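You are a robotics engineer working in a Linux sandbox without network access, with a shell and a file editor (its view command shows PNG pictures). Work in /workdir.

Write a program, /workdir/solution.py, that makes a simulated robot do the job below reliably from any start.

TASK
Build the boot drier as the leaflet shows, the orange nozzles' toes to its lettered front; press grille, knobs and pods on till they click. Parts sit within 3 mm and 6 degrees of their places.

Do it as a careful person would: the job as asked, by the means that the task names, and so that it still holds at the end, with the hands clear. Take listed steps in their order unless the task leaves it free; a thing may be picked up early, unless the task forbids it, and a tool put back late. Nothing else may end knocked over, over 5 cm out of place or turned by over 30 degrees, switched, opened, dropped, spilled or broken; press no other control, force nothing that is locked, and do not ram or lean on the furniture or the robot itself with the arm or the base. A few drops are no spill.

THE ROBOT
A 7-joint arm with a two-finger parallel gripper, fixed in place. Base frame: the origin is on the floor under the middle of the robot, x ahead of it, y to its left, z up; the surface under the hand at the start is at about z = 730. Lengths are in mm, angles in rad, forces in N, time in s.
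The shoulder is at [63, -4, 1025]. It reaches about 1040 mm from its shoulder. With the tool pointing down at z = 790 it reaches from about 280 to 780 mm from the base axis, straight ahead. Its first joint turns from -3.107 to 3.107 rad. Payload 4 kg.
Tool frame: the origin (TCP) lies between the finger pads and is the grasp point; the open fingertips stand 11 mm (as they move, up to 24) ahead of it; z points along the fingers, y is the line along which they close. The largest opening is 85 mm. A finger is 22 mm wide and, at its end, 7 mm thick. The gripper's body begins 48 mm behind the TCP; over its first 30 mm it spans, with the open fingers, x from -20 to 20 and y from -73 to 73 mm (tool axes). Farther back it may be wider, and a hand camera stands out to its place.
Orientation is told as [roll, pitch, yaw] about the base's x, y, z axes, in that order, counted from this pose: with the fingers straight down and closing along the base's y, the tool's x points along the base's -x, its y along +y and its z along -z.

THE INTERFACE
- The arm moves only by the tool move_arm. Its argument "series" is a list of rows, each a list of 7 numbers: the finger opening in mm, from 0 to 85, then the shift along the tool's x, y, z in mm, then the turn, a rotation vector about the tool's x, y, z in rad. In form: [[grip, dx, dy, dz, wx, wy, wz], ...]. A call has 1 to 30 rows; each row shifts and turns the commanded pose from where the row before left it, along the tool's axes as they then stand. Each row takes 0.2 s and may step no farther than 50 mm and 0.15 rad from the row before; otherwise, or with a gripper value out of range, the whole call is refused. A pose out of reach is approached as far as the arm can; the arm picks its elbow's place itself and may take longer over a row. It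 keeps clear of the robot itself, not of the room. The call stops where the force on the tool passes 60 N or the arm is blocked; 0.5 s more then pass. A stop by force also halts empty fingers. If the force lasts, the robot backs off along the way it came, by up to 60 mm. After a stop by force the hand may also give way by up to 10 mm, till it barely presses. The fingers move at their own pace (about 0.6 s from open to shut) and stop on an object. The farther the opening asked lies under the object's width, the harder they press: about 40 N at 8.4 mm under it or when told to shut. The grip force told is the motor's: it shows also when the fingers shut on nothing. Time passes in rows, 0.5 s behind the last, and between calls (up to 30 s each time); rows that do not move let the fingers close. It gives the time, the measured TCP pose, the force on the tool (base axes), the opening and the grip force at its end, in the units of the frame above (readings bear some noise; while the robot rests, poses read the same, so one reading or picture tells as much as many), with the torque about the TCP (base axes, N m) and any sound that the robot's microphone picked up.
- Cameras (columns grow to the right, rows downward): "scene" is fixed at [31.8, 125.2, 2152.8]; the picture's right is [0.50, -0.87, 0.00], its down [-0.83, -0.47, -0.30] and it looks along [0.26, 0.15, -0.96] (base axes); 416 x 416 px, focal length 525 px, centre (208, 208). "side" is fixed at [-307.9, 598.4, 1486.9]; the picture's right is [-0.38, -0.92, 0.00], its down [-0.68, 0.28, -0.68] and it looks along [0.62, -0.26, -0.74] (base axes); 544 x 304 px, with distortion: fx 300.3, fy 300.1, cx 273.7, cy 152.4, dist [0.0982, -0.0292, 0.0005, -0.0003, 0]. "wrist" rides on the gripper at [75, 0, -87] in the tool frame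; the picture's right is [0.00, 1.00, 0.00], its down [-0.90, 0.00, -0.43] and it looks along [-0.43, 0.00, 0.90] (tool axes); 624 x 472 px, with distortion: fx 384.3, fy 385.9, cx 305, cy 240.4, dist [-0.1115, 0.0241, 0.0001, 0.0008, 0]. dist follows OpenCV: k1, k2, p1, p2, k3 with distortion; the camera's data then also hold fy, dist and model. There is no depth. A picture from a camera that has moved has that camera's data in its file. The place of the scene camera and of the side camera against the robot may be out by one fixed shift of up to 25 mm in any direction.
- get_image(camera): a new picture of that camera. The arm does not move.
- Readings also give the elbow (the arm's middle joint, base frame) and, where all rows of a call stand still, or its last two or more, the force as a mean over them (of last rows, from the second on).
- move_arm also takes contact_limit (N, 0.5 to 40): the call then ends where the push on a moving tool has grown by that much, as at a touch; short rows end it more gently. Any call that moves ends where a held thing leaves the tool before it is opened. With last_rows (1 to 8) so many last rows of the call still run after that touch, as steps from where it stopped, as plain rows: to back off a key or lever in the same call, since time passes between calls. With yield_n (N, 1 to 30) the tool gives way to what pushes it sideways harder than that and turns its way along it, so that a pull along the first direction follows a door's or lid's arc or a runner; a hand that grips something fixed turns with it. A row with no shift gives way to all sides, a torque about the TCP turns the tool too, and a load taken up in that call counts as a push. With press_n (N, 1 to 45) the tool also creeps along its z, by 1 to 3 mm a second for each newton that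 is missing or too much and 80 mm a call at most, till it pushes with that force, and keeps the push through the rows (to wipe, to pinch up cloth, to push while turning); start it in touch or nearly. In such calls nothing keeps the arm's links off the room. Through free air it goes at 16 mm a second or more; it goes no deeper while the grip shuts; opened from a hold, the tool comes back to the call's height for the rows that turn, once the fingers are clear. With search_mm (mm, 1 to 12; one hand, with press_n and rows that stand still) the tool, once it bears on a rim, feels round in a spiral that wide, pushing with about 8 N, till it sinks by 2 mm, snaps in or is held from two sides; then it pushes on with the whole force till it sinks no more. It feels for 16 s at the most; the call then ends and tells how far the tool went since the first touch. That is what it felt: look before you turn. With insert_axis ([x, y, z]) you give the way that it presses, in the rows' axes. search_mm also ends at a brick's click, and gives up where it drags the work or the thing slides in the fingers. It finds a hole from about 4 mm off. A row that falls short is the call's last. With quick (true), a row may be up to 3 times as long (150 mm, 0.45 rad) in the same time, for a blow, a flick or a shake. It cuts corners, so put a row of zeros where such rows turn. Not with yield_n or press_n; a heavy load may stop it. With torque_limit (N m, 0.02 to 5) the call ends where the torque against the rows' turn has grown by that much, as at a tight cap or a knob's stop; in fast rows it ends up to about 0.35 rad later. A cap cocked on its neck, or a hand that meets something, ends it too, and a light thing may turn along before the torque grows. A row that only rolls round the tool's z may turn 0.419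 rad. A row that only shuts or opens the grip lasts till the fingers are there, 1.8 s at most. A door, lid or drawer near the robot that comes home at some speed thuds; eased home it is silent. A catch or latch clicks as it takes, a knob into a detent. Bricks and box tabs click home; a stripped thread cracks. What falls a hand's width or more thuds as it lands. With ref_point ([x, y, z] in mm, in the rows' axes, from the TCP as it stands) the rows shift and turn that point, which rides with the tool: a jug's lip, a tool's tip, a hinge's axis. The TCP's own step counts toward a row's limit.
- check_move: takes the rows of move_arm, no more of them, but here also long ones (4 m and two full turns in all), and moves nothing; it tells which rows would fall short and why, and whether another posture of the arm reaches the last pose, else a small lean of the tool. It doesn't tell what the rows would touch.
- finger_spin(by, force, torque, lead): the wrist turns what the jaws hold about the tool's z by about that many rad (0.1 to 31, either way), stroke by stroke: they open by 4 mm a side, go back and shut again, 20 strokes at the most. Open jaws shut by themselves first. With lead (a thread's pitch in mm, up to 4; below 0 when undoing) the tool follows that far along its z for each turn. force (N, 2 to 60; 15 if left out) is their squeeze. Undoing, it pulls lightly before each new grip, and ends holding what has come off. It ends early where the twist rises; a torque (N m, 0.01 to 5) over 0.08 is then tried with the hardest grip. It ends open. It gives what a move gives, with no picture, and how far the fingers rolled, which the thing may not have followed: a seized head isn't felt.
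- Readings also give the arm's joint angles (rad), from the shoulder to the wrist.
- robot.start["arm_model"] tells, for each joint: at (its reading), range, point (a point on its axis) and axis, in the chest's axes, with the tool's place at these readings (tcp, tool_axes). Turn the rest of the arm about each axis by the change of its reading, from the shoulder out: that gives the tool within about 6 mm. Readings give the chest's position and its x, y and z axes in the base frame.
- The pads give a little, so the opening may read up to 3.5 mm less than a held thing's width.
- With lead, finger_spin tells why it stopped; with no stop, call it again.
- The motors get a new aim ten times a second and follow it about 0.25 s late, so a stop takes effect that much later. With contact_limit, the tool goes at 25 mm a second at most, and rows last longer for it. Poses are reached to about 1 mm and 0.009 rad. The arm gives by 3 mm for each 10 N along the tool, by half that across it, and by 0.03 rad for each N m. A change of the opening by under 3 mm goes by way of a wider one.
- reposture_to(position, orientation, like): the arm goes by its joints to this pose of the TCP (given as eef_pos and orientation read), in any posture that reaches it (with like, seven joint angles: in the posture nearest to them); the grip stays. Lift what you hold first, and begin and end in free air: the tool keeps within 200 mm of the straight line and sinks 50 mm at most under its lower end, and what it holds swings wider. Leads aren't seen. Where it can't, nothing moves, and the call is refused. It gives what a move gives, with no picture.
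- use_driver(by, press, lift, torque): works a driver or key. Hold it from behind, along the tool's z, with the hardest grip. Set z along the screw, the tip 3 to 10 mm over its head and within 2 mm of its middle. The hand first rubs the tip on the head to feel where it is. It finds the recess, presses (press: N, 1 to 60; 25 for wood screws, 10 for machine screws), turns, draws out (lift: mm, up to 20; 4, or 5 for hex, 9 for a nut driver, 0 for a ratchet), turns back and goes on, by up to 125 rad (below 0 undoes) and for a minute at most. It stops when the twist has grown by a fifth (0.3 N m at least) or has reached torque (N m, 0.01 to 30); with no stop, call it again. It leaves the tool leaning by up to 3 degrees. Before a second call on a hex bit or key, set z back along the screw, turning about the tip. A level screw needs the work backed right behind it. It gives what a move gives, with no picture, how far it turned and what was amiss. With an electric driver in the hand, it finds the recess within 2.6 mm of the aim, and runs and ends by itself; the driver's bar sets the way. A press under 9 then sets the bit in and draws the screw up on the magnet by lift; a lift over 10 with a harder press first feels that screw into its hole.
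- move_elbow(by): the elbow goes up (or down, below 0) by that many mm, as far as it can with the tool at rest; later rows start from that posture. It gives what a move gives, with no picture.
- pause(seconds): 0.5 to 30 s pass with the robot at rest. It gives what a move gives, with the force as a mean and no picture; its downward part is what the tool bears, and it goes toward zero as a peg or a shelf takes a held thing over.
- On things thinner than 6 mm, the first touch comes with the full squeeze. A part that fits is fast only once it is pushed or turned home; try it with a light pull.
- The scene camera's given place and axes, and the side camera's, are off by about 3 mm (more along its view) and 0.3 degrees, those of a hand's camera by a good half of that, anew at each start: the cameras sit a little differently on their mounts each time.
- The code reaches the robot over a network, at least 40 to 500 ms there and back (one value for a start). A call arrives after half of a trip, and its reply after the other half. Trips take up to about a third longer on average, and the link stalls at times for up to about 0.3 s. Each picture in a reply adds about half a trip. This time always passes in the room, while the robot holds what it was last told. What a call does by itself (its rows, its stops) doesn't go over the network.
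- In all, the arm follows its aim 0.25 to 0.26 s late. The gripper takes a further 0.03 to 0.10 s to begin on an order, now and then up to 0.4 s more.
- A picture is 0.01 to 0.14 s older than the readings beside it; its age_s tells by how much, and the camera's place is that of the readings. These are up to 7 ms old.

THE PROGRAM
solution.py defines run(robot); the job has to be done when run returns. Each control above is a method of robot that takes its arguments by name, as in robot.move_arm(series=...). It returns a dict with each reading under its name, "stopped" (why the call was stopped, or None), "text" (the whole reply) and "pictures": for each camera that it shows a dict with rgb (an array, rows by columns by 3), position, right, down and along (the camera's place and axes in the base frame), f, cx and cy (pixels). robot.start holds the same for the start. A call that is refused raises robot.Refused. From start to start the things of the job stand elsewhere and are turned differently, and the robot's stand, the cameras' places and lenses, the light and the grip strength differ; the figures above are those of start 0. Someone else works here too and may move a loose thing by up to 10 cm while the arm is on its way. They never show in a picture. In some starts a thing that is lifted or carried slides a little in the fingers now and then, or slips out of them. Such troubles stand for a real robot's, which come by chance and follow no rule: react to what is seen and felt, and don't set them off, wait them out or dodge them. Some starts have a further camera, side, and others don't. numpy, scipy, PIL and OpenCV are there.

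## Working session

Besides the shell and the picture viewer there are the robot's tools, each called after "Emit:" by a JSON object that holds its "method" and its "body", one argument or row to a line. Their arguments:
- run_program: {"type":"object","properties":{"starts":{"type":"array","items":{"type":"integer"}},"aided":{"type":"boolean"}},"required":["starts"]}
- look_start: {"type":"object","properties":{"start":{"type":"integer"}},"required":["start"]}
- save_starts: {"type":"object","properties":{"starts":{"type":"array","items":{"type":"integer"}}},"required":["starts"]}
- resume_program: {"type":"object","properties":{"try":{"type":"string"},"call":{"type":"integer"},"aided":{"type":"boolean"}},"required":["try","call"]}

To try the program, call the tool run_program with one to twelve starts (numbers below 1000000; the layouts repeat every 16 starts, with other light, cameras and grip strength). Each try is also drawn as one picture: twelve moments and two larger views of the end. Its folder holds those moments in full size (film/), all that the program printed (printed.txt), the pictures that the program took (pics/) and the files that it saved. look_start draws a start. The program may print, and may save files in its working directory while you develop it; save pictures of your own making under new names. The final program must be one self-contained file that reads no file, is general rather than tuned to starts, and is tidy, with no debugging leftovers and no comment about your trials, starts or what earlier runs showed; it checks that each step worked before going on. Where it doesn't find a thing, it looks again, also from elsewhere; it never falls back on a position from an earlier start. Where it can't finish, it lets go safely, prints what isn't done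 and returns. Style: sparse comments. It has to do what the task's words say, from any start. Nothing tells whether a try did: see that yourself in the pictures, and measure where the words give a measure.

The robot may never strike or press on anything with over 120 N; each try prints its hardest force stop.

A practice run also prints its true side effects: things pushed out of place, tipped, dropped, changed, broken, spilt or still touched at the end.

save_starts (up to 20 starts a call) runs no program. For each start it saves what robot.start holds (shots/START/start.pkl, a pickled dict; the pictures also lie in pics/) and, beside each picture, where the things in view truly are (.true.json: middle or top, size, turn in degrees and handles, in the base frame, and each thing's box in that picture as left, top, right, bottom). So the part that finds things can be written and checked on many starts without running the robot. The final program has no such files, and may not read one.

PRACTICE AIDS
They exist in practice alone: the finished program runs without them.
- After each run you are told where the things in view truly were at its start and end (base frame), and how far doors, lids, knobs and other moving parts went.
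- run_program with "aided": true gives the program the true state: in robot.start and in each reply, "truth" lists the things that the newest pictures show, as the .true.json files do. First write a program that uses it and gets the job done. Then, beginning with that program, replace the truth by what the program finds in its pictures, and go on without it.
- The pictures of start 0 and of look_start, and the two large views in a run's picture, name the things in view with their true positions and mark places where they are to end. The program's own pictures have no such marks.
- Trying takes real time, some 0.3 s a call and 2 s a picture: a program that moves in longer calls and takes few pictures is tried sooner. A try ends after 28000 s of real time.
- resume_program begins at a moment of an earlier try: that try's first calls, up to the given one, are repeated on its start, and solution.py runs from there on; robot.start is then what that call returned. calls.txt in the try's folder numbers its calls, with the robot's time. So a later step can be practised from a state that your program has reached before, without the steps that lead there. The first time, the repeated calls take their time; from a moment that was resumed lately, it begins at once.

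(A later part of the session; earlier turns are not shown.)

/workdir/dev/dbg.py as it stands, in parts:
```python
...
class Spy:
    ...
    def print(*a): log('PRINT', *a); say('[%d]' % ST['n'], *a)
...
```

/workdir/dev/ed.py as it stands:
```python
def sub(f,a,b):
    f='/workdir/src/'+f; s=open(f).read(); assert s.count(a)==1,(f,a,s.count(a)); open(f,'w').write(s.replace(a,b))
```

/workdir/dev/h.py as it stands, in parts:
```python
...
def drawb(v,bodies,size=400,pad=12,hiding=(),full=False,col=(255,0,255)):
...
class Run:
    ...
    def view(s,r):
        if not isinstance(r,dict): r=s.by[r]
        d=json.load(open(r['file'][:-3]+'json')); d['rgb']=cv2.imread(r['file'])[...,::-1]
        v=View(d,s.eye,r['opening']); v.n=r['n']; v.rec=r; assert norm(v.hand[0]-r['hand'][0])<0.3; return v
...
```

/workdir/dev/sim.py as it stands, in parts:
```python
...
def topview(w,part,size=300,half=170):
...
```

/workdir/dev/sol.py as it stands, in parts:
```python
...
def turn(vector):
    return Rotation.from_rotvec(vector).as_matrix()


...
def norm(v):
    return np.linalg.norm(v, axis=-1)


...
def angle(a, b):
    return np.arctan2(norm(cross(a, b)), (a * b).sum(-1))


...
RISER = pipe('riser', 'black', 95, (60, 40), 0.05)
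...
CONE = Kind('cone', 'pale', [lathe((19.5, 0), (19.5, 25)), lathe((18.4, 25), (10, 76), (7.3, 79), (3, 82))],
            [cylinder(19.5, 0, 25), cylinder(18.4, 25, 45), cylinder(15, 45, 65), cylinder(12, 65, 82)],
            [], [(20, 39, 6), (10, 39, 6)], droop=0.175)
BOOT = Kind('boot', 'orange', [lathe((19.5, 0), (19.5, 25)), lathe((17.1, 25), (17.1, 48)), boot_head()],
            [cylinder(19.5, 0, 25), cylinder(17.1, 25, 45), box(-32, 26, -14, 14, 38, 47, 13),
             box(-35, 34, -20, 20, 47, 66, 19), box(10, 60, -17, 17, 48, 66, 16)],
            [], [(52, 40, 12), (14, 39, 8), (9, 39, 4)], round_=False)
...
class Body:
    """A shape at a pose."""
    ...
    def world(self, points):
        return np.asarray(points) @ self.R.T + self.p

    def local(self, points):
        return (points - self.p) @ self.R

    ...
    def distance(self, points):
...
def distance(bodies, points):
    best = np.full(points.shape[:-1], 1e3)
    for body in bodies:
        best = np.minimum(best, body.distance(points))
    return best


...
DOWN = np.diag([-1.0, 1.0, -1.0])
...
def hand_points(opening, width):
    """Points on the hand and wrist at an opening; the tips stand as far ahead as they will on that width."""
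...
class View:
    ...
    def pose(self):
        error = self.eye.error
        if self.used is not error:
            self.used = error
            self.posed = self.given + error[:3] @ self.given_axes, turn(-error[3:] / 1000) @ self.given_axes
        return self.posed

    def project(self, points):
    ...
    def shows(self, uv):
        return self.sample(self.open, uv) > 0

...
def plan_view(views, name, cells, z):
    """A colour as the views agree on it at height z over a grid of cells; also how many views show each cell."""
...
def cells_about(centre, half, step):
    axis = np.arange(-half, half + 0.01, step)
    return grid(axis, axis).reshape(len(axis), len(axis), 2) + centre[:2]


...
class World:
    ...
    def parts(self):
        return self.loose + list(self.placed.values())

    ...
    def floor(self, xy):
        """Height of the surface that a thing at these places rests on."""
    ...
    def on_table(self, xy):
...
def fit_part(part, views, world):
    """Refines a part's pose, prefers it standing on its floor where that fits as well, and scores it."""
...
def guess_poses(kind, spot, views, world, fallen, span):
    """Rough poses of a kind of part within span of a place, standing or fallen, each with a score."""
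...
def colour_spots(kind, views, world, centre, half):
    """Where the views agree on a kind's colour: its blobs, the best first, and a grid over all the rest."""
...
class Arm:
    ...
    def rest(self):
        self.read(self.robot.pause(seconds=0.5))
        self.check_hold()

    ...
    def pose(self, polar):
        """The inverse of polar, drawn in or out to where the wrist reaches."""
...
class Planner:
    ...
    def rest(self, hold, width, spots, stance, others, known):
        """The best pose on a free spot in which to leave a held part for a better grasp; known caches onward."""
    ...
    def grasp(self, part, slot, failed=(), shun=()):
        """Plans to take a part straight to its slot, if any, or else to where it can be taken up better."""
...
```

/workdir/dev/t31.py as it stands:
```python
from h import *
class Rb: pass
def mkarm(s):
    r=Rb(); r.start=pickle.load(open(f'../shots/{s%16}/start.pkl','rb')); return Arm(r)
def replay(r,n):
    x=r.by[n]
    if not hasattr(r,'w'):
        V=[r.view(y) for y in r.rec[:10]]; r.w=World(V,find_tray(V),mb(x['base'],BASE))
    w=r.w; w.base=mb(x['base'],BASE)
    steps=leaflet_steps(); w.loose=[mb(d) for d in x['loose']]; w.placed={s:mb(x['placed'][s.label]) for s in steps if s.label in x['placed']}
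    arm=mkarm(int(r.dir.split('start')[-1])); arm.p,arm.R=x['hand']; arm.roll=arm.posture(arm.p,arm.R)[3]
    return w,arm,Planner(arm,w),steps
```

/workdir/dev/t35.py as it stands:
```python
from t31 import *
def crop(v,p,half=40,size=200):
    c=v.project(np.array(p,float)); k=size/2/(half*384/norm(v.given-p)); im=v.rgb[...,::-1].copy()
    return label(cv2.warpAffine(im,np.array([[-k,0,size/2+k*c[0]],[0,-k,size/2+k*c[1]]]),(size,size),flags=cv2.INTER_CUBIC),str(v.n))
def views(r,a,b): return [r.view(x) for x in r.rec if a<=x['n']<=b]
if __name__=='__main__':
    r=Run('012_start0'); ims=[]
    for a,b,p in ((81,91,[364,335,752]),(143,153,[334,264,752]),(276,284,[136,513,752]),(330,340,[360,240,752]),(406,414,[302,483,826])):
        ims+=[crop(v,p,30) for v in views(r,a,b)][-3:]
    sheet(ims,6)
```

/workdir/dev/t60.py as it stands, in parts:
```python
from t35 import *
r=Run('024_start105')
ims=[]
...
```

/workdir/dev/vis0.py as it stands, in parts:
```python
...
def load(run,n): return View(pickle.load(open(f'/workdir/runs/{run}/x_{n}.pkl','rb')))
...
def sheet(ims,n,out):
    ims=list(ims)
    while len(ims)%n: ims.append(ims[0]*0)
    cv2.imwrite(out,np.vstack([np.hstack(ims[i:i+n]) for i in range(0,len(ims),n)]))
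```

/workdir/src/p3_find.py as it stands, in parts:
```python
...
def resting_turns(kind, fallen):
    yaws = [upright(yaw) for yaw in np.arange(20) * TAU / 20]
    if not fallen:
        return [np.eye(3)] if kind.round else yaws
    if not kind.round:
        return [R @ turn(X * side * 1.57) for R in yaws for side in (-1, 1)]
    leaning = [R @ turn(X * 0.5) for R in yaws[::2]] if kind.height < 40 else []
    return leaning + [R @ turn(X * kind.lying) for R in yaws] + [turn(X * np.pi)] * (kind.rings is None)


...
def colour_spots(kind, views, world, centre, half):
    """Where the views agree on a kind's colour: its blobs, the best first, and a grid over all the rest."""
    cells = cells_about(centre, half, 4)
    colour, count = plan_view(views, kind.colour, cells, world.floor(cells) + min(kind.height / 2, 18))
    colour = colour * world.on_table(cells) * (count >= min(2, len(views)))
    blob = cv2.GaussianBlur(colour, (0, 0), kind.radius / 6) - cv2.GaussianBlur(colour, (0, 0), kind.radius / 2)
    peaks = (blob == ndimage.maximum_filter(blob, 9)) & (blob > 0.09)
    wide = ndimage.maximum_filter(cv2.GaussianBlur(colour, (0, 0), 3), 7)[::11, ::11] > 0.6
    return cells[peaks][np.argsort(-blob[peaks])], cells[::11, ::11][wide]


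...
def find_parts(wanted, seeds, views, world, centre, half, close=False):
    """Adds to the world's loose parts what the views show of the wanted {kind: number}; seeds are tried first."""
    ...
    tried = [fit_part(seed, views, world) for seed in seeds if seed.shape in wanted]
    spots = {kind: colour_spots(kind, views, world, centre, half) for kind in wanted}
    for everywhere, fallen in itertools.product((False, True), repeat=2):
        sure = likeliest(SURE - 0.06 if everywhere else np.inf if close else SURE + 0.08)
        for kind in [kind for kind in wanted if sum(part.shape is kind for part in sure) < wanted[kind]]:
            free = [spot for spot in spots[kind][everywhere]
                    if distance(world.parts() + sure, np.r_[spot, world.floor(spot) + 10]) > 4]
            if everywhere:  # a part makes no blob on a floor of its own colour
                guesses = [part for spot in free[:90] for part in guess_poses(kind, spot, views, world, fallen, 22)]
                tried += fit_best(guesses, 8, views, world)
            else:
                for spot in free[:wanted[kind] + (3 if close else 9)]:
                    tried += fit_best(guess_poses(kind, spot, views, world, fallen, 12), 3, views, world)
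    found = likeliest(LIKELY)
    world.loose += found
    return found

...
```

View /workdir/v/a.png

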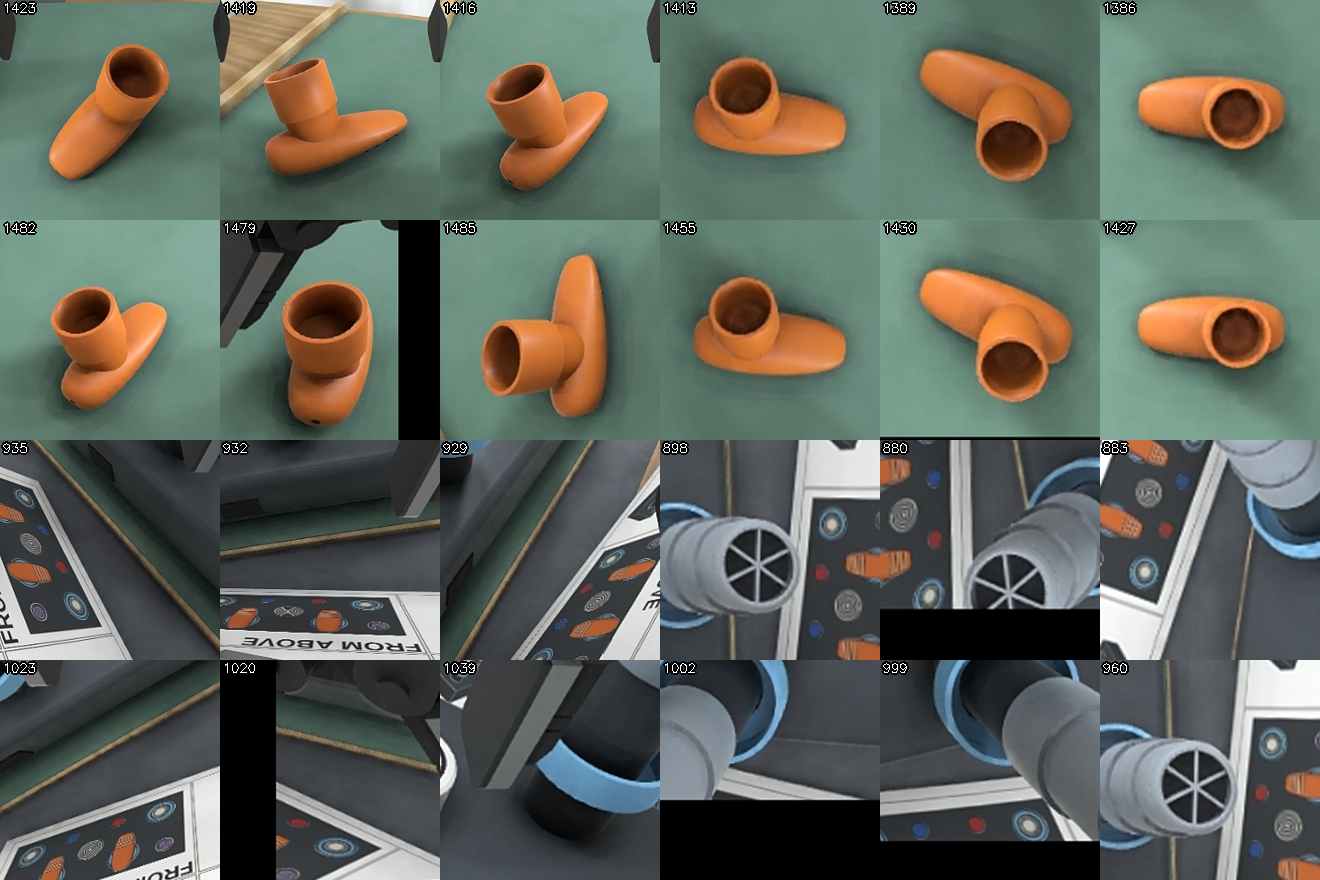

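```bash
cd /workdir/dev; cat > t63.py <<'E'
from t35 import *
r=Run('024_start103')
def near(a,b,p,k=6,half=70):
    V=[v for v in views(r,a,b) if v.shows(v.project(np.array(p,float)))]
    V=sorted(V,key=lambda v:norm((v.given-p)[:2]))[:k]
    ims=[crop(v,p,half,220) for v in V]
    return ims+[ims[0]*0]*(k-len(ims))
P=[597,304,783]
sheet(near(874,904,P)+near(936,1032,P,12)+near(1232,1325,P,6),6)
E
python t63.py | cut -c1-260
```

```text
(no output)
```

View /workdir/v/a.png

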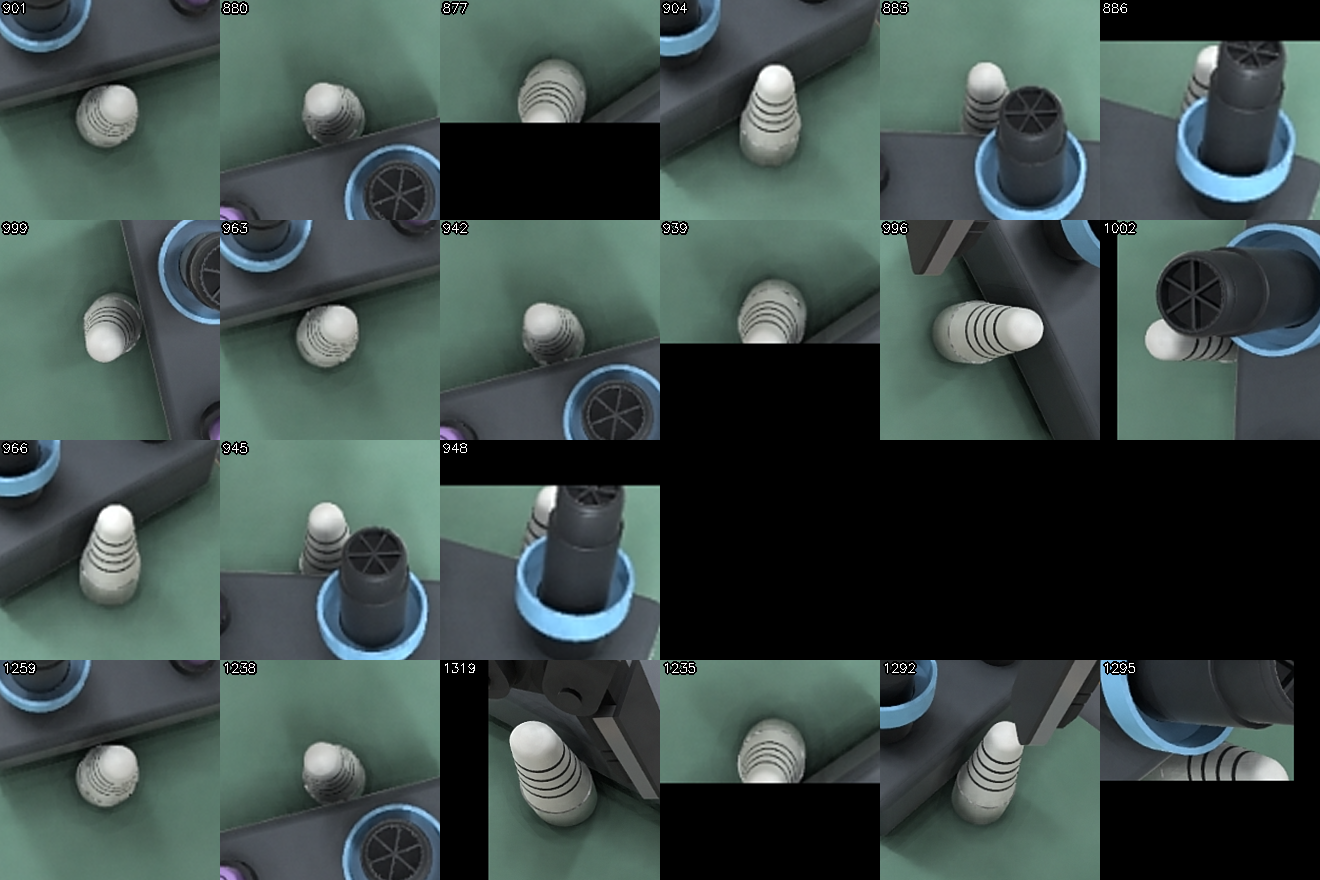

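```bash
cd /workdir/dev; cat > t64.py <<'E'
from t35 import *
r=Run('024_start103')
w,arm,pl,steps=replay(r,904); V=views(r,874,904); w.loose=[p for p in w.loose if p.shape is BOOT]
t=Body(CONE,[597,304.5,742]); f=fit_part(t,V,w); print(f.p,f.lean,f.score)
sp=colour_spots(CONE,V,w,w.tray.p,620)
print(len(sp[0]),[(i,s) for i,s in enumerate(sp[0]) if norm(s-t.p[:2])<50]); print(len(sp[1]),[(i,s) for i,s in enumerate(sp[1]) if norm(s-t.p[:2])<50])
print(sp[0][:16])
for s in [s for s in np.vstack(sp) if norm(s-t.p[:2])<50]:
    print(s, distance(w.parts(), np.r_[s,w.floor(s)+10]), w.floor(s))
    for g in guess_poses(CONE,s,V,w,False,12): print('  ',g.p,g.score)
cells=cells_about(w.tray.p,620,4)
c,n=plan_view(V,'pale',cells,w.floor(cells)+18)
im=cv2.resize((c*w.on_table(cells)*255).astype(np.uint8),None,fx=3,fy=3); im=cv2.cvtColor(im,cv2.COLOR_GRAY2BGR)
for i,s in enumerate(sp[0][:20]):
    q=((s-cells[0,0])/4*3).astype(int); cv2.putText(im,str(i),(q[1],q[0]),0,0.5,(0,0,255),1)
q=((t.p[:2]-cells[0,0])/4*3).astype(int); cv2.circle(im,(q[1],q[0]),18,(0,255,0),1)
cv2.imwrite('/workdir/v/a.png',im)
E
python t64.py | cut -c1-260
```

```text
[597.79 304.36 742.38] 3.347262193403574e-07 0.8908338420355347
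27 [(13, array([602.75, 300.75]))]
48 []
[[ 226.75  660.75]
 [ 706.75  400.75]
 [ 646.75 -135.25]
 [ 402.75  696.75]
 [ 570.75  364.75]
 [ 350.75  468.75]
 [ 478.75  340.75]
 [ 950.75   40.75]
 [ 370.75  564.75]
 [ 414.75  408.75]
 [ 586.75  532.75]
 [ 498.75  844.75]
 [ 546.75  584.75]
 [ 602.75  300.75]
 [ 438.75  756.75]
 [ 106.75  400.75]]
[602.75 300.75] 75.19933760807845 742.3965429334074
   [598.75 302.75 742.4 ] 0.890995394025057
```

View /workdir/v/a.png

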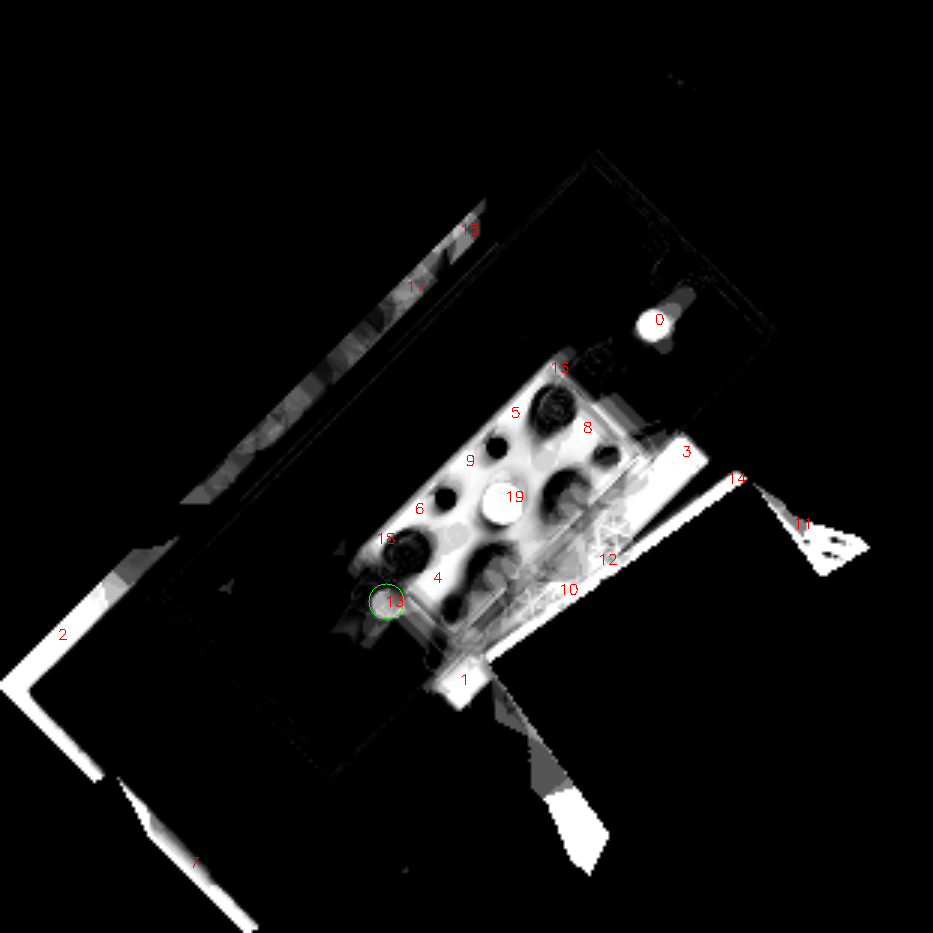

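```bash
cd /workdir/dev; python - <<'E'
from ed import sub
sub('p3_find.py','''    """Where the views agree on a kind's colour: its blobs, the best first, and a grid over all the rest."""''','''    """Where the views agree on a kind's colour: its blobs, the best first, and these with a grid over the rest."""''')
sub('p3_find.py','''    return cells[peaks][np.argsort(-blob[peaks])], cells[::11, ::11][wide]''','''    blobs = cells[peaks][np.argsort(-blob[peaks])]
    return blobs, np.vstack([blobs[:30], cells[::11, ::11][wide]])''')
sub('p3_find.py','for spot in free[:90] for','for spot in free[:120] for')
sub('p3_find.py','''return [R @ turn(X * side * 1.57) for R in yaws for side in (-1, 1)]''','''return [R @ turn(X * roll) for R in yaws for roll in (-1.57, 1.57, -2.85, 2.85)]''')
E
cat > t64.py <<'E'
from t35 import *
r=Run('024_start103')
w,arm,pl,steps=replay(r,904); V=views(r,874,904); w.loose=[]
t=time.time()
for p in find_parts({CONE:2,BOOT:2},[],V,w,w.tray.p,620): print(p.shape.name,p.p,np.degrees(p.lean),p.score)
print(time.time()-t)
w,arm,pl,steps=replay(r,1413); V=views(r,1383,1413); w.loose=[]
for p in find_parts({BOOT:1},[],V,w,w.tray.p,620): print(p.shape.name,p.p,np.degrees(p.lean),p.score)
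w.loose=[]; V=views(r,1414,1423)
for p in find_parts({BOOT:1},[p],V,w,p.middle,70,True): print(p.shape.name,p.p,np.degrees(p.lean),p.score,p.R, p.world(BOOT.corners)[:,2].min())
sheet([drawb(v,[p]) for v in V],3)
c,g=pl.grasp(p,steps[-1]); print(c,g and (g.direct,g.goal.p,np.degrees(g.goal.lean),np.degrees(angle(g.pose()[1][:,2],-Z))))
E
python t64.py; cat sim.py
```

```text
boot [752.94  80.47 730.4 ] 8.657948129509464e-06 0.9980904004990419
boot [148.35 687.13 742.39] 1.0791772129901065e-05 0.9312950759474379
cone [226.84 657.46 742.39] 2.6366308637478725e-05 0.8938980695190811
cone [597.79 304.36 742.38] 1.9175140891394985e-05 0.8908338420355347
5.654773235321045
boot [654.2  181.12 804.39] 159.0715621678 0.9989825211073222
boot [654.   180.83 803.93] 158.88891783715675 0.9988558511803115 [[-0.98 -0.18 -0.07]
 [-0.19  0.92  0.35]
 [-0.    0.36 -0.93]] 739.9069228959605
27.10574131689389 (False, array([529.43, 102.31, 762.7 ]), np.float64(89.99999999999999), np.float64(38.89036921356235))
from t31 import *
WS=pickle.load(open('/workdir/dev/worlds.pkl','rb'))
def mkworld(L):
    d=WS[L]; w=World.__new__(World); w.base=Body(BASE,*d['base']); w.placed={}; w.ghosts=[]
    for k in ('tray','table','leaflet'): setattr(w,k,Body(Shape([],d[k][0]),d[k][1],d[k][2]))
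    w.loose=[]
    for n,p,R,sc in d['parts']: b=Body(KINDS[n],p,R); b.score=sc; w.loose.append(b)
    return w
LEAN={CONE:100,EXTENSION:96,RISER:93}
@functools.lru_cache(None)
def dense(k):
    P=np.vstack(k.pieces); E=[np.vstack([p[i:i+48]*(1-t)+p[i+48:i+96]*t for i in range(0,len(p)-48,48) for t in (.2,.4,.6,.8)])[::2] for p in k.pieces]; return np.vstack([P]+E)
def pts(b): return b.world(dense(b.shape))
def settle(w,kind,mid,R,others,z0=None):
    b=Body(kind,[0,0,0],R); b.p=np.r_[mid[:2],0]-b.middle*[1,1,0]
    b.p[2]=(w.floor(b.middle) if z0 is None else z0)-pts(b)[:,2].min()
    d=distance(others,pts(b)+0.6*Z).min()
    return b if d>0 and w.on_table(b.middle[:2]) and min(b.distance(o.world([s[0] for s in o.shape.solids])).min() for o in others)>0 else None
def restR(kind,yaw,mode,rng):
    if mode=='up': return upright(yaw)
    if mode=='flip': return upright(yaw)@turn(X*np.pi)
    if kind is BOOT: return upright(yaw)@turn(X*rng.choice([-1,1])*np.pi/2)
    return upright(yaw)@turn(Y*np.radians(LEAN.get(kind,90)))
def scenario(seed):
    rng=np.random.default_rng(seed); L=seed%16; w=mkworld(L); steps=leaflet_steps(); k=rng.integers(20)
    for s in steps[:k+1]:
        part=min((p for p in w.loose if p.shape is s.kind),key=lambda p:(not w.stands(p),norm(p.p-w.base.p))); w.loose.remove(part)
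        if s is not steps[k]: w.placed[s]=s.body(w)
    slot=steps[k]; kind=slot.kind; others=w.bodies()
    mode=rng.choice(['lie','flip'],p=[0.15,0.85] if kind in(CUP,GRILLE) else [0.7,0.3] if kind in (BLUE_KNOB,RED_KNOB) else [0.9,0.1] if kind is POD else [1,0])
    while True:
        t=rng.uniform(0.2,1); mid=part.p*(1-t)+slot.body(w).p*t+np.r_[rng.normal(0,45,2),0]; yaw=rng.uniform(0,TAU)
        b=settle(w,kind,mid,restR(kind,yaw,mode,rng),others)
        if b is not None: break
    if mode=='lie' and kind is not BOOT and kind is not CONE:
        way=upright(yaw)@Y; z0=w.floor(b.middle)
        for d in np.arange(0,rng.uniform(0,120),1.0):
            if w.floor(mid+way*d)!=z0: break
            c=settle(w,kind,mid+way*d,b.R,others)
            if c is None:
                if rng.random()<0.4 and w.base.distance(pts(b)).min()<2 and z0<760:
                    y0=rotvec(w.base.R)[2]; y=y0+np.round((yaw-y0)/(np.pi/2))*np.pi/2; m=b.middle
                    for e in np.arange(0,40):
                        c=settle(w,kind,m+upright(y)@Y*e,restR(kind,y,mode,rng),others)
                        if c is None: break
                        b=c
                break
            b=c
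    w.loose.append(b); arm=mkarm(L); return w,arm,Planner(arm,w),slot,b,steps
def laid(w,goal):
    if 1.3<goal.lean<1.8 and goal.shape in LEAN:
        a=goal.R[:,2]; R=upright(np.arctan2(a[1],a[0]))@turn(Y*np.radians(LEAN[goal.shape])); b=Body(goal.shape,goal.p,R); b.p[2]+=w.floor(b.middle)-pts(b)[:,2].min(); return b
    if 0<goal.lean<0.7: return Body(goal.shape,[*goal.p[:2],w.floor(goal.p)])
    return goal
def solve_part(w,pl,slot,p,steps=None):
    out=[]; job=Job.__new__(Job); job.world,job.planner,job.failed,job.steps,job.jams=w,pl,[],steps,0
    for n in range(10):
        cost,g=pl.grasp(p,slot); q=p
        if g is None:
            job.jams+=1; d=job.jams%3 and pl.drag(p)
            if d:
                ax=p.R[:,2]; rolls=p.shape.round and abs(ax[2])<0.5; wood=w.floor(p.middle)!=w.tray.p[2]
                along=(d[2]@ax)*ax*[1,1,0] if rolls else d[2]
                p.p=p.p+0.37*(d[2]-along)+0.8*along*wood; out.append('drag'); continue
            try: g,q=job.make_room(p)
            except Trouble: return False,out+['NONE'],p
            out.append('move '+q.shape.name); w.loose.remove(q); w.loose.append(laid(w,g.goal)); continue
        out.append('%s c%.0f t%.0f'%('seat' if g.direct else 'l%.0f'%np.degrees(g.goal.lean),cost,np.degrees(angle(g.pose()[1][:,2],-Z))))
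        if g.direct: return True,out,p
        w.loose.remove(p); p=laid(w,g.goal); w.loose.append(p)
    return False,out+['LOOP'],p
def topview(w,part,size=300,half=170):
    im=np.full((size,size,3),255,np.uint8); k=size/2/half
    f=lambda P:np.round(size/2+(w.base.local(P)-w.base.local(part.middle))[:,:2]*[k,-k]).astype(np.int32)
    for b,c in ((w.table,(150,200,230)),(w.tray,(150,200,150)),(w.leaflet,(240,240,240)),(w.base,(130,130,130))):
        for m,h,r in b.shape.solids[:1 if b is w.table else 99]:
            P=np.vstack([m+h*s+ring(r,0) for s in grid([-1,1],[-1,1],[-1,1])]); hull=cv2.convexHull(f(b.world(P))); cv2.fillConvexPoly(im,hull,c); cv2.polylines(im,[hull],True,(0,0,0))
    for b in w.parts():
        for pc in b.shape.pieces:
            hull=cv2.convexHull(f(b.world(pc))); cv2.fillConvexPoly(im,hull,(0,0,255) if b is part else tuple([int(255-b.shape.height*2)]*2+[0])); cv2.polylines(im,[hull],True,(0,0,0))
    return im
if __name__=='__main__':
    a,b=map(int,sys.argv[1:3]); bad=[]; T=0; N=collections.Counter()
    for seed in range(a,b):
        w,arm,pl,slot,p,steps=scenario(seed); t0=time.time(); ok,out,q=solve_part(w,pl,slot,p,steps); T=max(T,time.time()-t0); N[len(out) if ok else 'bad']+=1
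        if not ok or len(out)>3:
            bad+=[seed]*(not ok); print(seed,slot.label,w.base.local(p.middle).round(),'lean %.0f'%np.degrees(p.lean),out,flush=True)
    print(dict(N),'max %.0fs'%T,bad)
```

View /workdir/v/a.png

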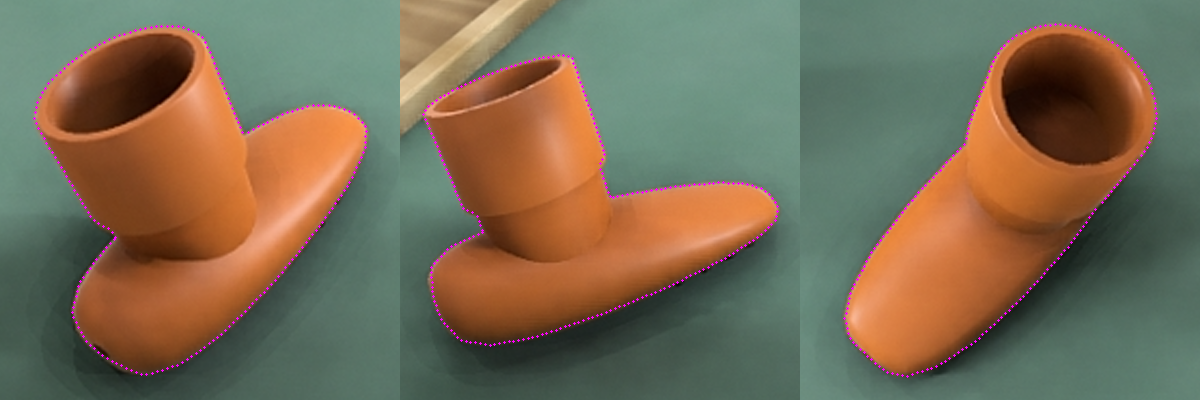

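```bash
cd /workdir/dev; for s in 104 105; do echo == $s; grep -E "PRINT|DEV DROP|stock|examine|NO PLAN|MAKE|DRAG|plan riser| \. .*F" ../runs/024_start$s/log.txt | awk '/DEV DROP/{n++} {l[NR]=$0; k[NR]=n} END{for(i=1;i<=NR;i++) if(k[i]==n) print l[i]}' | cut -c1-200 | head -24; done
```

```text
== 104
371 630s  DEV DROP row 16 of 30 [417. 540. 999.]
371 630s PRINT rear right riser: dev drop
402 672s stock 13 of 13 ['extension p[807.  234.6 752.3] lean95.1 yaw137.6 sc0.97', 'riser p[458.2 572.8 751. ] lean93.7 yaw48.3 sc0.86', 'riser p[784.6 115.5 730.5] lean0.0 yaw-0.0 sc0.63']
402 672s  plan riser p[199.3 736.6 742.5] lean0.0 yaw0.0 sc0.83 tilt15 beta15 op 52.6 roll2.4 
420 712s    . {'contact_limit': 6.0} [514.8, 403.3, 869.3] F [-0.2, 0.3, -0.3] op 34.9  stopped in row 6: the force on the tool changed by as much as was asked; the commanded pose now lies on the ro 
433 731s  examine riser p[784.6 115.5 730.5] lean0.0 yaw-0.0 sc0.63 -> riser p[784.5 115.1 730.3] lean0.0 yaw-0.0 sc0.64
433 731s  plan riser p[784.5 115.1 730.3] lean0.0 yaw-0.0 sc0.64 tilt8 beta7 op 52.6 roll3.3 
452 765s    . {'contact_limit': 6.0} [299.2, 485.1, 868.9] F [-0.7, -0.9, 0.5] op 34.5  stopped in row 6: the force on the tool changed by as much as was asked; the commanded pose now lies on the ro 
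466 786s  examine riser p[458.2 572.8 751. ] lean93.7 yaw48.3 sc0.86 -> riser p[458.4 573.1 750.7] lean93.3 yaw47.5 sc0.76
466 786s  NO PLAN riser p[458.4 573.1 750.7] lean93.3 yaw47.5 sc0.76
470 800s    . {'contact_limit': 4} [472.2, 560.0, 793.5] F [0.8, 0.6, 0.3] op 0.2  stopped in row 7: the force on the tool changed by as much as was asked; the commanded pose now lies on the ro 
471 803s    . {'press_n': 6} [492.3, 543.3, 793.3] F [-1.8, 0.4, 7.0] op 0.2   t: 803.0|eef_pos: [492.3, 543.3, 793.3]|orientation: [-0.072, -0.209, 2.627]|ft_force: [-1.8, 0.4, 7.0]|moment: [0.01, -0
472 805s  DRAG [ 21. -21.   0.]
481 818s  examine riser p[471.2 560.3 750.7] lean93.3 yaw47.5 sc0.00 -> riser p[479.1 557.9 751.1] lean93.6 yaw47.4 sc0.80
481 818s  NO PLAN riser p[479.1 557.9 751.1] lean93.6 yaw47.4 sc0.80
481 818s PRINT front right riser: the riser is out of reach
512 864s stock 11 of 11 ['extension p[807.4 234.6 752. ] lean95.1 yaw137.6 sc0.94', 'riser p[479.2 558.1 750.3] lean93.0 yaw47.4 sc0.92']
521 882s  examine riser p[479.2 558.1 750.3] lean93.0 yaw47.4 sc0.92 -> riser p[479.1 557.9 750.2] lean92.9 yaw47.3 sc0.82
521 882s  NO PLAN riser p[479.1 557.9 750.2] lean92.9 yaw47.3 sc0.82
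525 896s    . {'contact_limit': 4} [490.0, 547.8, 791.6] F [0.3, 0.3, 1.0] op 0.0  stopped in row 7: the force on the tool changed by as much as was asked; the commanded pose now lies on the ro 
526 898s    . {'press_n': 6} [511.6, 526.2, 791.3] F [0.1, 0.5, 5.4] op 0.0   t: 898.4|eef_pos: [511.6, 526.2, 791.3]|orientation: [-0.002, 0.001, 2.616]|ft_force: [0.1, 0.5, 5.4]|moment: [-0.03, 0.02
527 900s  DRAG [ 21. -21.   0.]
536 914s  examine riser p[491.8 545.1 750.2] lean92.9 yaw47.3 sc0.00 -> riser p[501.7 536.1 750.7] lean93.3 yaw47.8 sc0.87
536 914s  NO PLAN riser p[501.7 536.1 750.7] lean93.3 yaw47.8 sc0.87
== 105
412 604s  DEV DROP row 23 of 27 [267. 519. 905.]
412 604s PRINT front left riser: dev drop
452 659s stock 11 of 11 ['riser p[586.3 439.3 749.5] lean92.3 yaw-143.1 sc0.91']
462 685s  examine riser p[586.3 439.3 749.5] lean92.3 yaw-143.1 sc0.91 -> riser p[586.9 439.3 749.2] lean91.9 yaw-142.8 sc0.74
462 685s  plan riser p[586.9 439.3 749.2] lean91.9 yaw-142.8 sc0.74 tilt9 beta83 op 36.8 roll1.3 VIA riser p[495.9 202.3 763.1] lean92.9 yaw90.0 sc0.00
469 701s    . {'contact_limit': 5} [531.6, 512.9, 772.2] F [0.3, 0.7, 0.8] op 36.5  stopped in row 2: the force on the tool changed by as much as was asked; the commanded pose now lies on the ro 
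469 701s PRINT front right riser: the fingers met something on the way to the riser
501 742s stock 11 of 11 ['riser p[587.5 439.7 747.4] lean90.7 yaw-142.6 sc0.89']
511 767s  examine riser p[587.5 439.7 747.4] lean90.7 yaw-142.6 sc0.89 -> riser p[587.5 439.8 748.7] lean92.0 yaw-142.7 sc0.81
511 767s  plan riser p[587.5 439.8 748.7] lean92.0 yaw-142.7 sc0.81 tilt10 beta83 op 36.8 roll1.3 VIA riser p[495.9 202.3 763.1] lean92.9 yaw90.0 sc0.00
518 784s    . {'contact_limit': 5} [532.8, 513.9, 769.8] F [2.6, 2.7, 0.0] op 36.4  stopped in row 2: the force on the tool changed by as much as was asked; the commanded pose now lies on the ro 
518 784s PRINT front right riser: the fingers met something on the way to the riser
551 825s stock 11 of 11 ['riser p[587.2 439.9 748.5] lean91.9 yaw-142.9 sc0.90']
561 851s  examine riser p[587.2 439.9 748.5] lean91.9 yaw-142.9 sc0.90 -> riser p[587.8 440.  748.7] lean91.7 yaw-142.5 sc0.79
561 851s  plan riser p[587.8 440.  748.7] lean91.7 yaw-142.5 sc0.79 tilt9 beta83 op 36.8 roll1.3 VIA riser p[495.9 202.3 763.1] lean92.9 yaw90.0 sc0.00
568 867s    . {'contact_limit': 5} [530.9, 513.4, 772.1] F [0.9, 0.2, 0.6] op 36.6  stopped in row 2: the force on the tool changed by as much as was asked; the commanded pose now lies on the ro 
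568 867s PRINT front right riser: the fingers met something on the way to the riser
601 909s stock 11 of 11 ['riser p[587.8 439.8 747.3] lean90.8 yaw-142.6 sc0.89']
611 935s  examine riser p[587.8 439.8 747.3] lean90.8 yaw-142.6 sc0.89 -> riser p[587.6 439.9 748.5] lean90.9 yaw-142.6 sc0.79
611 935s  plan riser p[587.6 439.9 748.5] lean90.9 yaw-142.6 sc0.79 tilt8 beta83 op 36.8 roll1.3 VIA riser p[495.9 202.3 763.1] lean92.9 yaw90.0 sc0.00
618 951s    . {'contact_limit': 5} [533.3, 514.1, 769.3] F [1.2, 1.6, 0.4] op 36.6  stopped in row 2: the force on the tool changed by as much as was asked; the commanded pose now lies on the ro 
618 951s PRINT front right riser: the fingers met something on the way to the riser
651 993s stock 11 of 11 ['riser p[587.7 439.9 747.3] lean90.8 yaw-142.6 sc0.90']
661 1018s  examine riser p[587.7 439.9 747.3] lean90.8 yaw-142.6 sc0.90 -> riser p[587.6 439.9 748.3] lean91.4 yaw-142.6 sc0.79
```

```bash
cd /workdir/dev; grep -E "PRINT|NO PLAN|MAKE|DRAG" ../runs/024_start104/log.txt | cut -c1-130 | tail -32 | awk 'NR%2==0' ; cat > t65.py <<'E'
from t35 import *
from sim import topview
ims=[]
for name,ns in (('024_start104',(460,463,466)),('024_start105',(456,459,465))):
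    r=Run(name); xs=[[y for y in r.rec if y['n']<=n][-1] for n in ns]
    w,arm,pl,steps=replay(r,xs[-1]['n']); p=[q for q in w.loose if q.shape is RISER and q.lean>1][0]
    ims+=[cv2.resize(drawb(r.view(x),[p],full=True),(400,300)) for x in xs]+[cv2.resize(topview(w,p,300),(400,300))]
    print(w.base.local(p.middle), w.leaflet.local(p.middle), w.tray.local(p.middle), w.tray.shape.solids[0][1])
sheet(ims,4)
E
python t65.py
```

```text
466 786s  NO PLAN riser p[458.4 573.1 750.7] lean93.3 yaw47.5 sc0.76
481 818s  NO PLAN riser p[479.1 557.9 751.1] lean93.6 yaw47.4 sc0.80
521 882s  NO PLAN riser p[479.1 557.9 750.2] lean92.9 yaw47.3 sc0.82
536 914s  NO PLAN riser p[501.7 536.1 750.7] lean93.3 yaw47.8 sc0.87
551 946s  NO PLAN riser p[515.7 514.6 751.1] lean92.8 yaw45.7 sc0.81
591 1008s  NO PLAN riser p[515.4 514.7 750.2] lean92.3 yaw45.7 sc0.78
591 1008s PRINT front right riser: the riser is out of reach
631 1069s  DRAG None
671 1131s  NO PLAN riser p[515.5 514.9 751.5] lean93.4 yaw45.6 sc0.79
711 1192s  NO PLAN riser p[515.7 514.7 750.2] lean92.0 yaw45.7 sc0.76
711 1192s PRINT front right riser: the riser is out of reach
751 1254s  DRAG None
791 1317s  NO PLAN riser p[515.4 514.8 750.5] lean92.3 yaw45.8 sc0.77
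831 1382s  NO PLAN riser p[515.5 514.7 750.5] lean92.2 yaw45.7 sc0.79
831 1382s PRINT front right riser: the riser is out of reach
833 1390s PRINT Not done: front right riser, rear left cup, rear right cup, front left cup, front right cup, left extension, right
[-38.09 130.9  -49.64] [-64.26   6.72  23.68] [-37.96 200.27   5.36] [424.26 177.01  15.  ]
[101.41 132.65 -49.39] [94.03 -5.97 47.09] [101.82 202.78   5.61] [424.26 177.01  15.  ]
```

View /workdir/v/a.png

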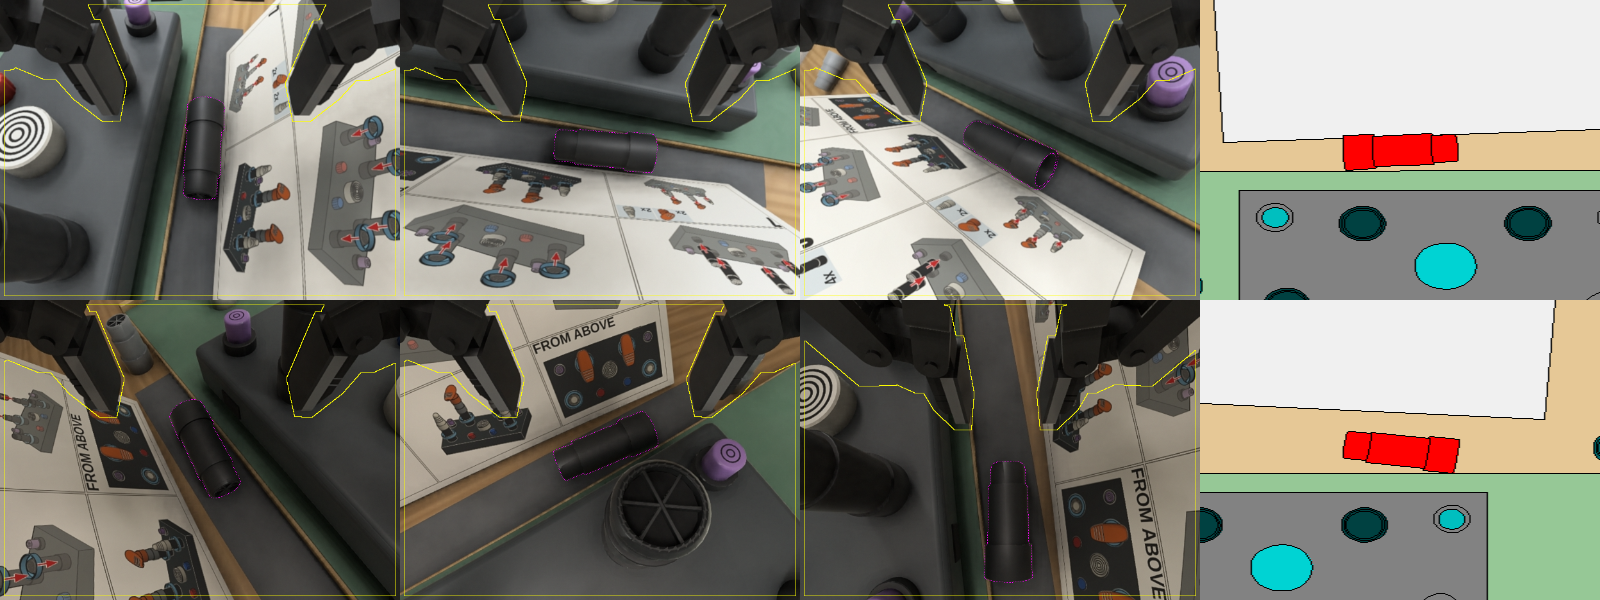

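```bash
cd /workdir/dev; cat > t66.py <<'E'
from t35 import *
r=Run('024_start105'); q=pickle.load(open(r.dir+'/q.pkl','rb'))
for n in (468,469,517,518,568,618):
    x=[y for y in r.rec if y['n']<=n][-1]; w,arm,pl,steps=replay(r,x['n'])
    row=q[q[:,0]==n][0]; p=row[11:14]+[0.11,-1.07,-0.16]; R=Rotation.from_euler('xyz',row[14:17]).as_matrix()@DOWN
    P=hand_points(36.8,30.8); W=P@R.T+p
    out=[]
    for name,b in [('table',w.table),('tray',w.tray),('base',w.base),('leaf',w.leaflet)]+[(b.shape.name,b) for b in w.parts()]:
        d=b.distance(W)
        if d.min()<12: out.append((name,round(d.min(),1),P[d.argmin()].round(),w.base.local(W[d.argmin()]).round()))
    print(n,w.base.local(p).round(1),(w.base.R.T@R[:,2]).round(2),(w.base.R.T@R[:,0]).round(2)); [print('    ',o) for o in out]
x=r.by[465]; w,arm,pl,steps=replay(r,465)
v=r.view(465); im=v.rgb[...,::-1].copy()
def line(a,b,c):
    for u in v.project(np.linspace(a,b,200)): cv2.circle(im,tuple(np.round(u).astype(int)),0,c,-1)
line(w.base.world([-175,85,0]),w.base.world([175,85,0]),(0,0,255)); line(w.base.world([-175,85,-55]),w.base.world([175,85,-55]),(0,255,255))
line(w.tray.world([-300,177,0]),w.tray.world([300,177,0]),(0,255,0)); line(w.leaflet.world([-214,0,0]),w.leaflet.world([214,0,0]),(255,0,0))
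im1=im[::-1,::-1]
v=r.view(459); im=v.rgb[...,::-1].copy()
line(w.base.world([-175,85,0]),w.base.world([175,85,0]),(0,0,255)); line(w.base.world([-175,85,-55]),w.base.world([175,85,-55]),(0,255,255))
line(w.tray.world([-300,177,0]),w.tray.world([300,177,0]),(0,255,0)); line(w.leaflet.world([-214,0,0]),w.leaflet.world([214,0,0]),(255,0,0))
cv2.imwrite('/workdir/v/a.png',np.clip(np.hstack([im1,im[::-1,::-1]])*1.7,0,255).astype(np.uint8))
E
python t66.py
```

```text
468 [ 58.1 138.7 -25.1] [ 0.16 -0.02 -0.99] [ 0.98 -0.15  0.16]
     ('tray', np.float64(8.9), array([-6., 25., 24.]), array([ 53., 114., -49.]))
     ('base', np.float64(2.4), array([ 20.,  49., -22.]), array([67., 87.,  0.]))
     ('riser', np.float64(1.9), array([ 11., -18.,  24.]), array([ 75., 155., -47.]))
469 [ 58.2 138.5 -25. ] [ 0.16 -0.02 -0.99] [ 0.98 -0.15  0.16]
     ('tray', np.float64(8.9), array([-6., 25., 24.]), array([ 53., 114., -49.]))
     ('base', np.float64(2.2), array([ 20.,  49., -22.]), array([67., 87.,  0.]))
     ('riser', np.float64(1.7), array([ 11., -18.,  24.]), array([ 75., 155., -47.]))
     ('riser', np.float64(11.9), array([ 20.,  66., -89.]), array([54., 72., 66.]))
517 [ 58.  139.4 -25.6] [ 0.17 -0.02 -0.99] [ 0.98 -0.13  0.17]
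     ('tray', np.float64(9.1), array([-6., 25., 24.]), array([ 53., 115., -50.]))
     ('base', np.float64(3.3), array([ 20.,  49., -22.]), array([68., 88., -0.]))
     ('riser', np.float64(1.8), array([11., 18., 24.]), array([ 70., 119., -47.]))
518 [ 58.3 140.1 -27.4] [ 0.17 -0.02 -0.99] [ 0.98 -0.13  0.17]
     ('tray', np.float64(8.5), array([ 6., 25., 24.]), array([ 64., 114., -50.]))
     ('base', np.float64(4.0), array([ 20.,  49., -22.]), array([68., 89., -2.]))
     ('riser', np.float64(1.2), array([11., 18., 24.]), array([ 71., 120., -49.]))
568 [ 57.3 138.4 -25.1] [ 0.16 -0.02 -0.99] [ 0.98 -0.12  0.16]
     ('tray', np.float64(8.5), array([-11.,  25.,  24.]), array([ 47., 114., -50.]))
     ('base', np.float64(2.5), array([ 20.,  49., -22.]), array([67., 87.,  0.]))
     ('riser', np.float64(2.0), array([ -6., -18.,  24.]), array([ 58., 157., -49.]))
     ('riser', np.float64(11.6), array([ 20.,  66., -89.]), array([55., 73., 67.]))
618 [ 58.6 140.6 -27.9] [ 0.15 -0.02 -0.99] [ 0.98 -0.13  0.15]
     ('tray', np.float64(8.5), array([11., 25., 24.]), array([ 69., 113., -50.]))
     ('base', np.float64(4.3), array([ 20.,  49., -22.]), array([68., 89., -3.]))
     ('riser', np.float64(1.6), array([11., 18., 24.]), array([ 70., 120., -50.]))Traceback (most recent call last):
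  File "/workdir/dev/t66.py", line 19, in <module>
    v=r.view(459); im=v.rgb[...,::-1].copy()
  File "/workdir/dev/h.py", line 42, in view
    if not isinstance(r,dict): r=s.by[r]
                                 ~~~~^^^
KeyError: 459
```

View /workdir/v/a.png

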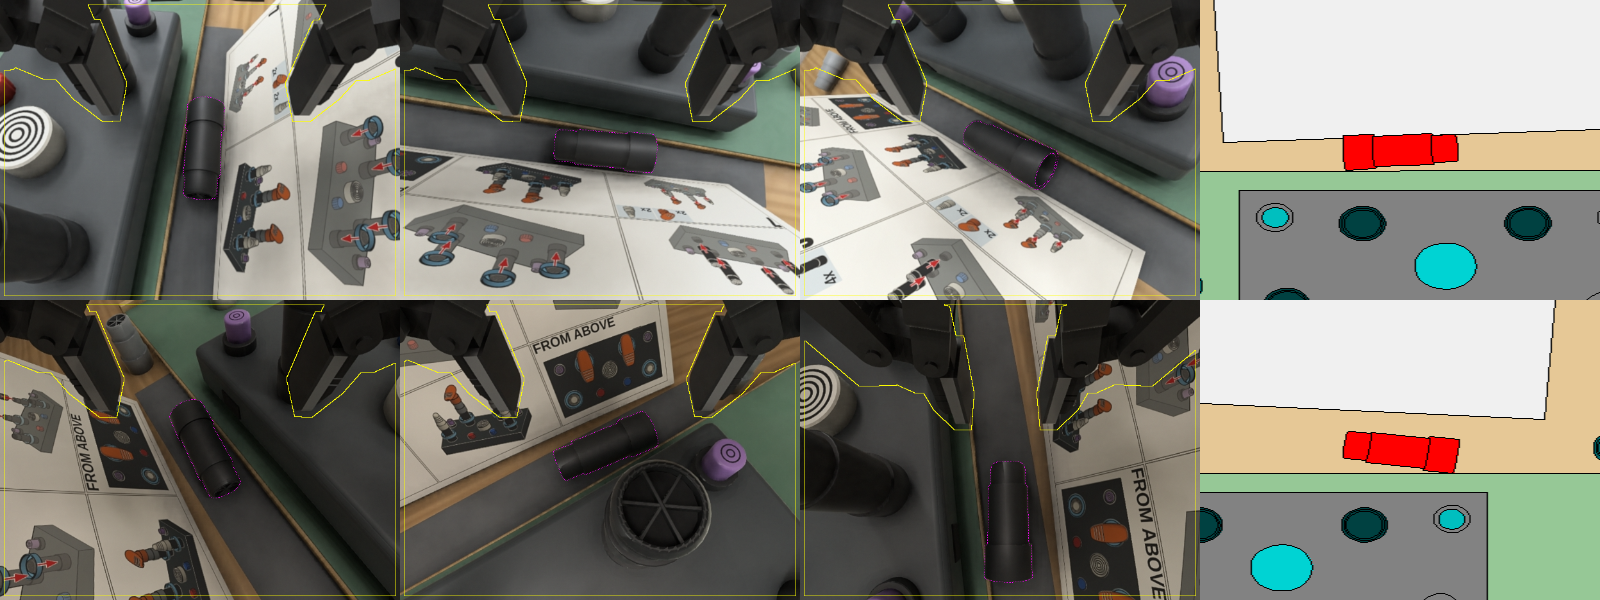

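```bash
cd /workdir/dev; sed -i 's/r.view(459)/r.view([y for y in r.rec if y["n"]<=459][-1])/' t66.py; python t66.py > /dev/null
```

```text
(no output)
```

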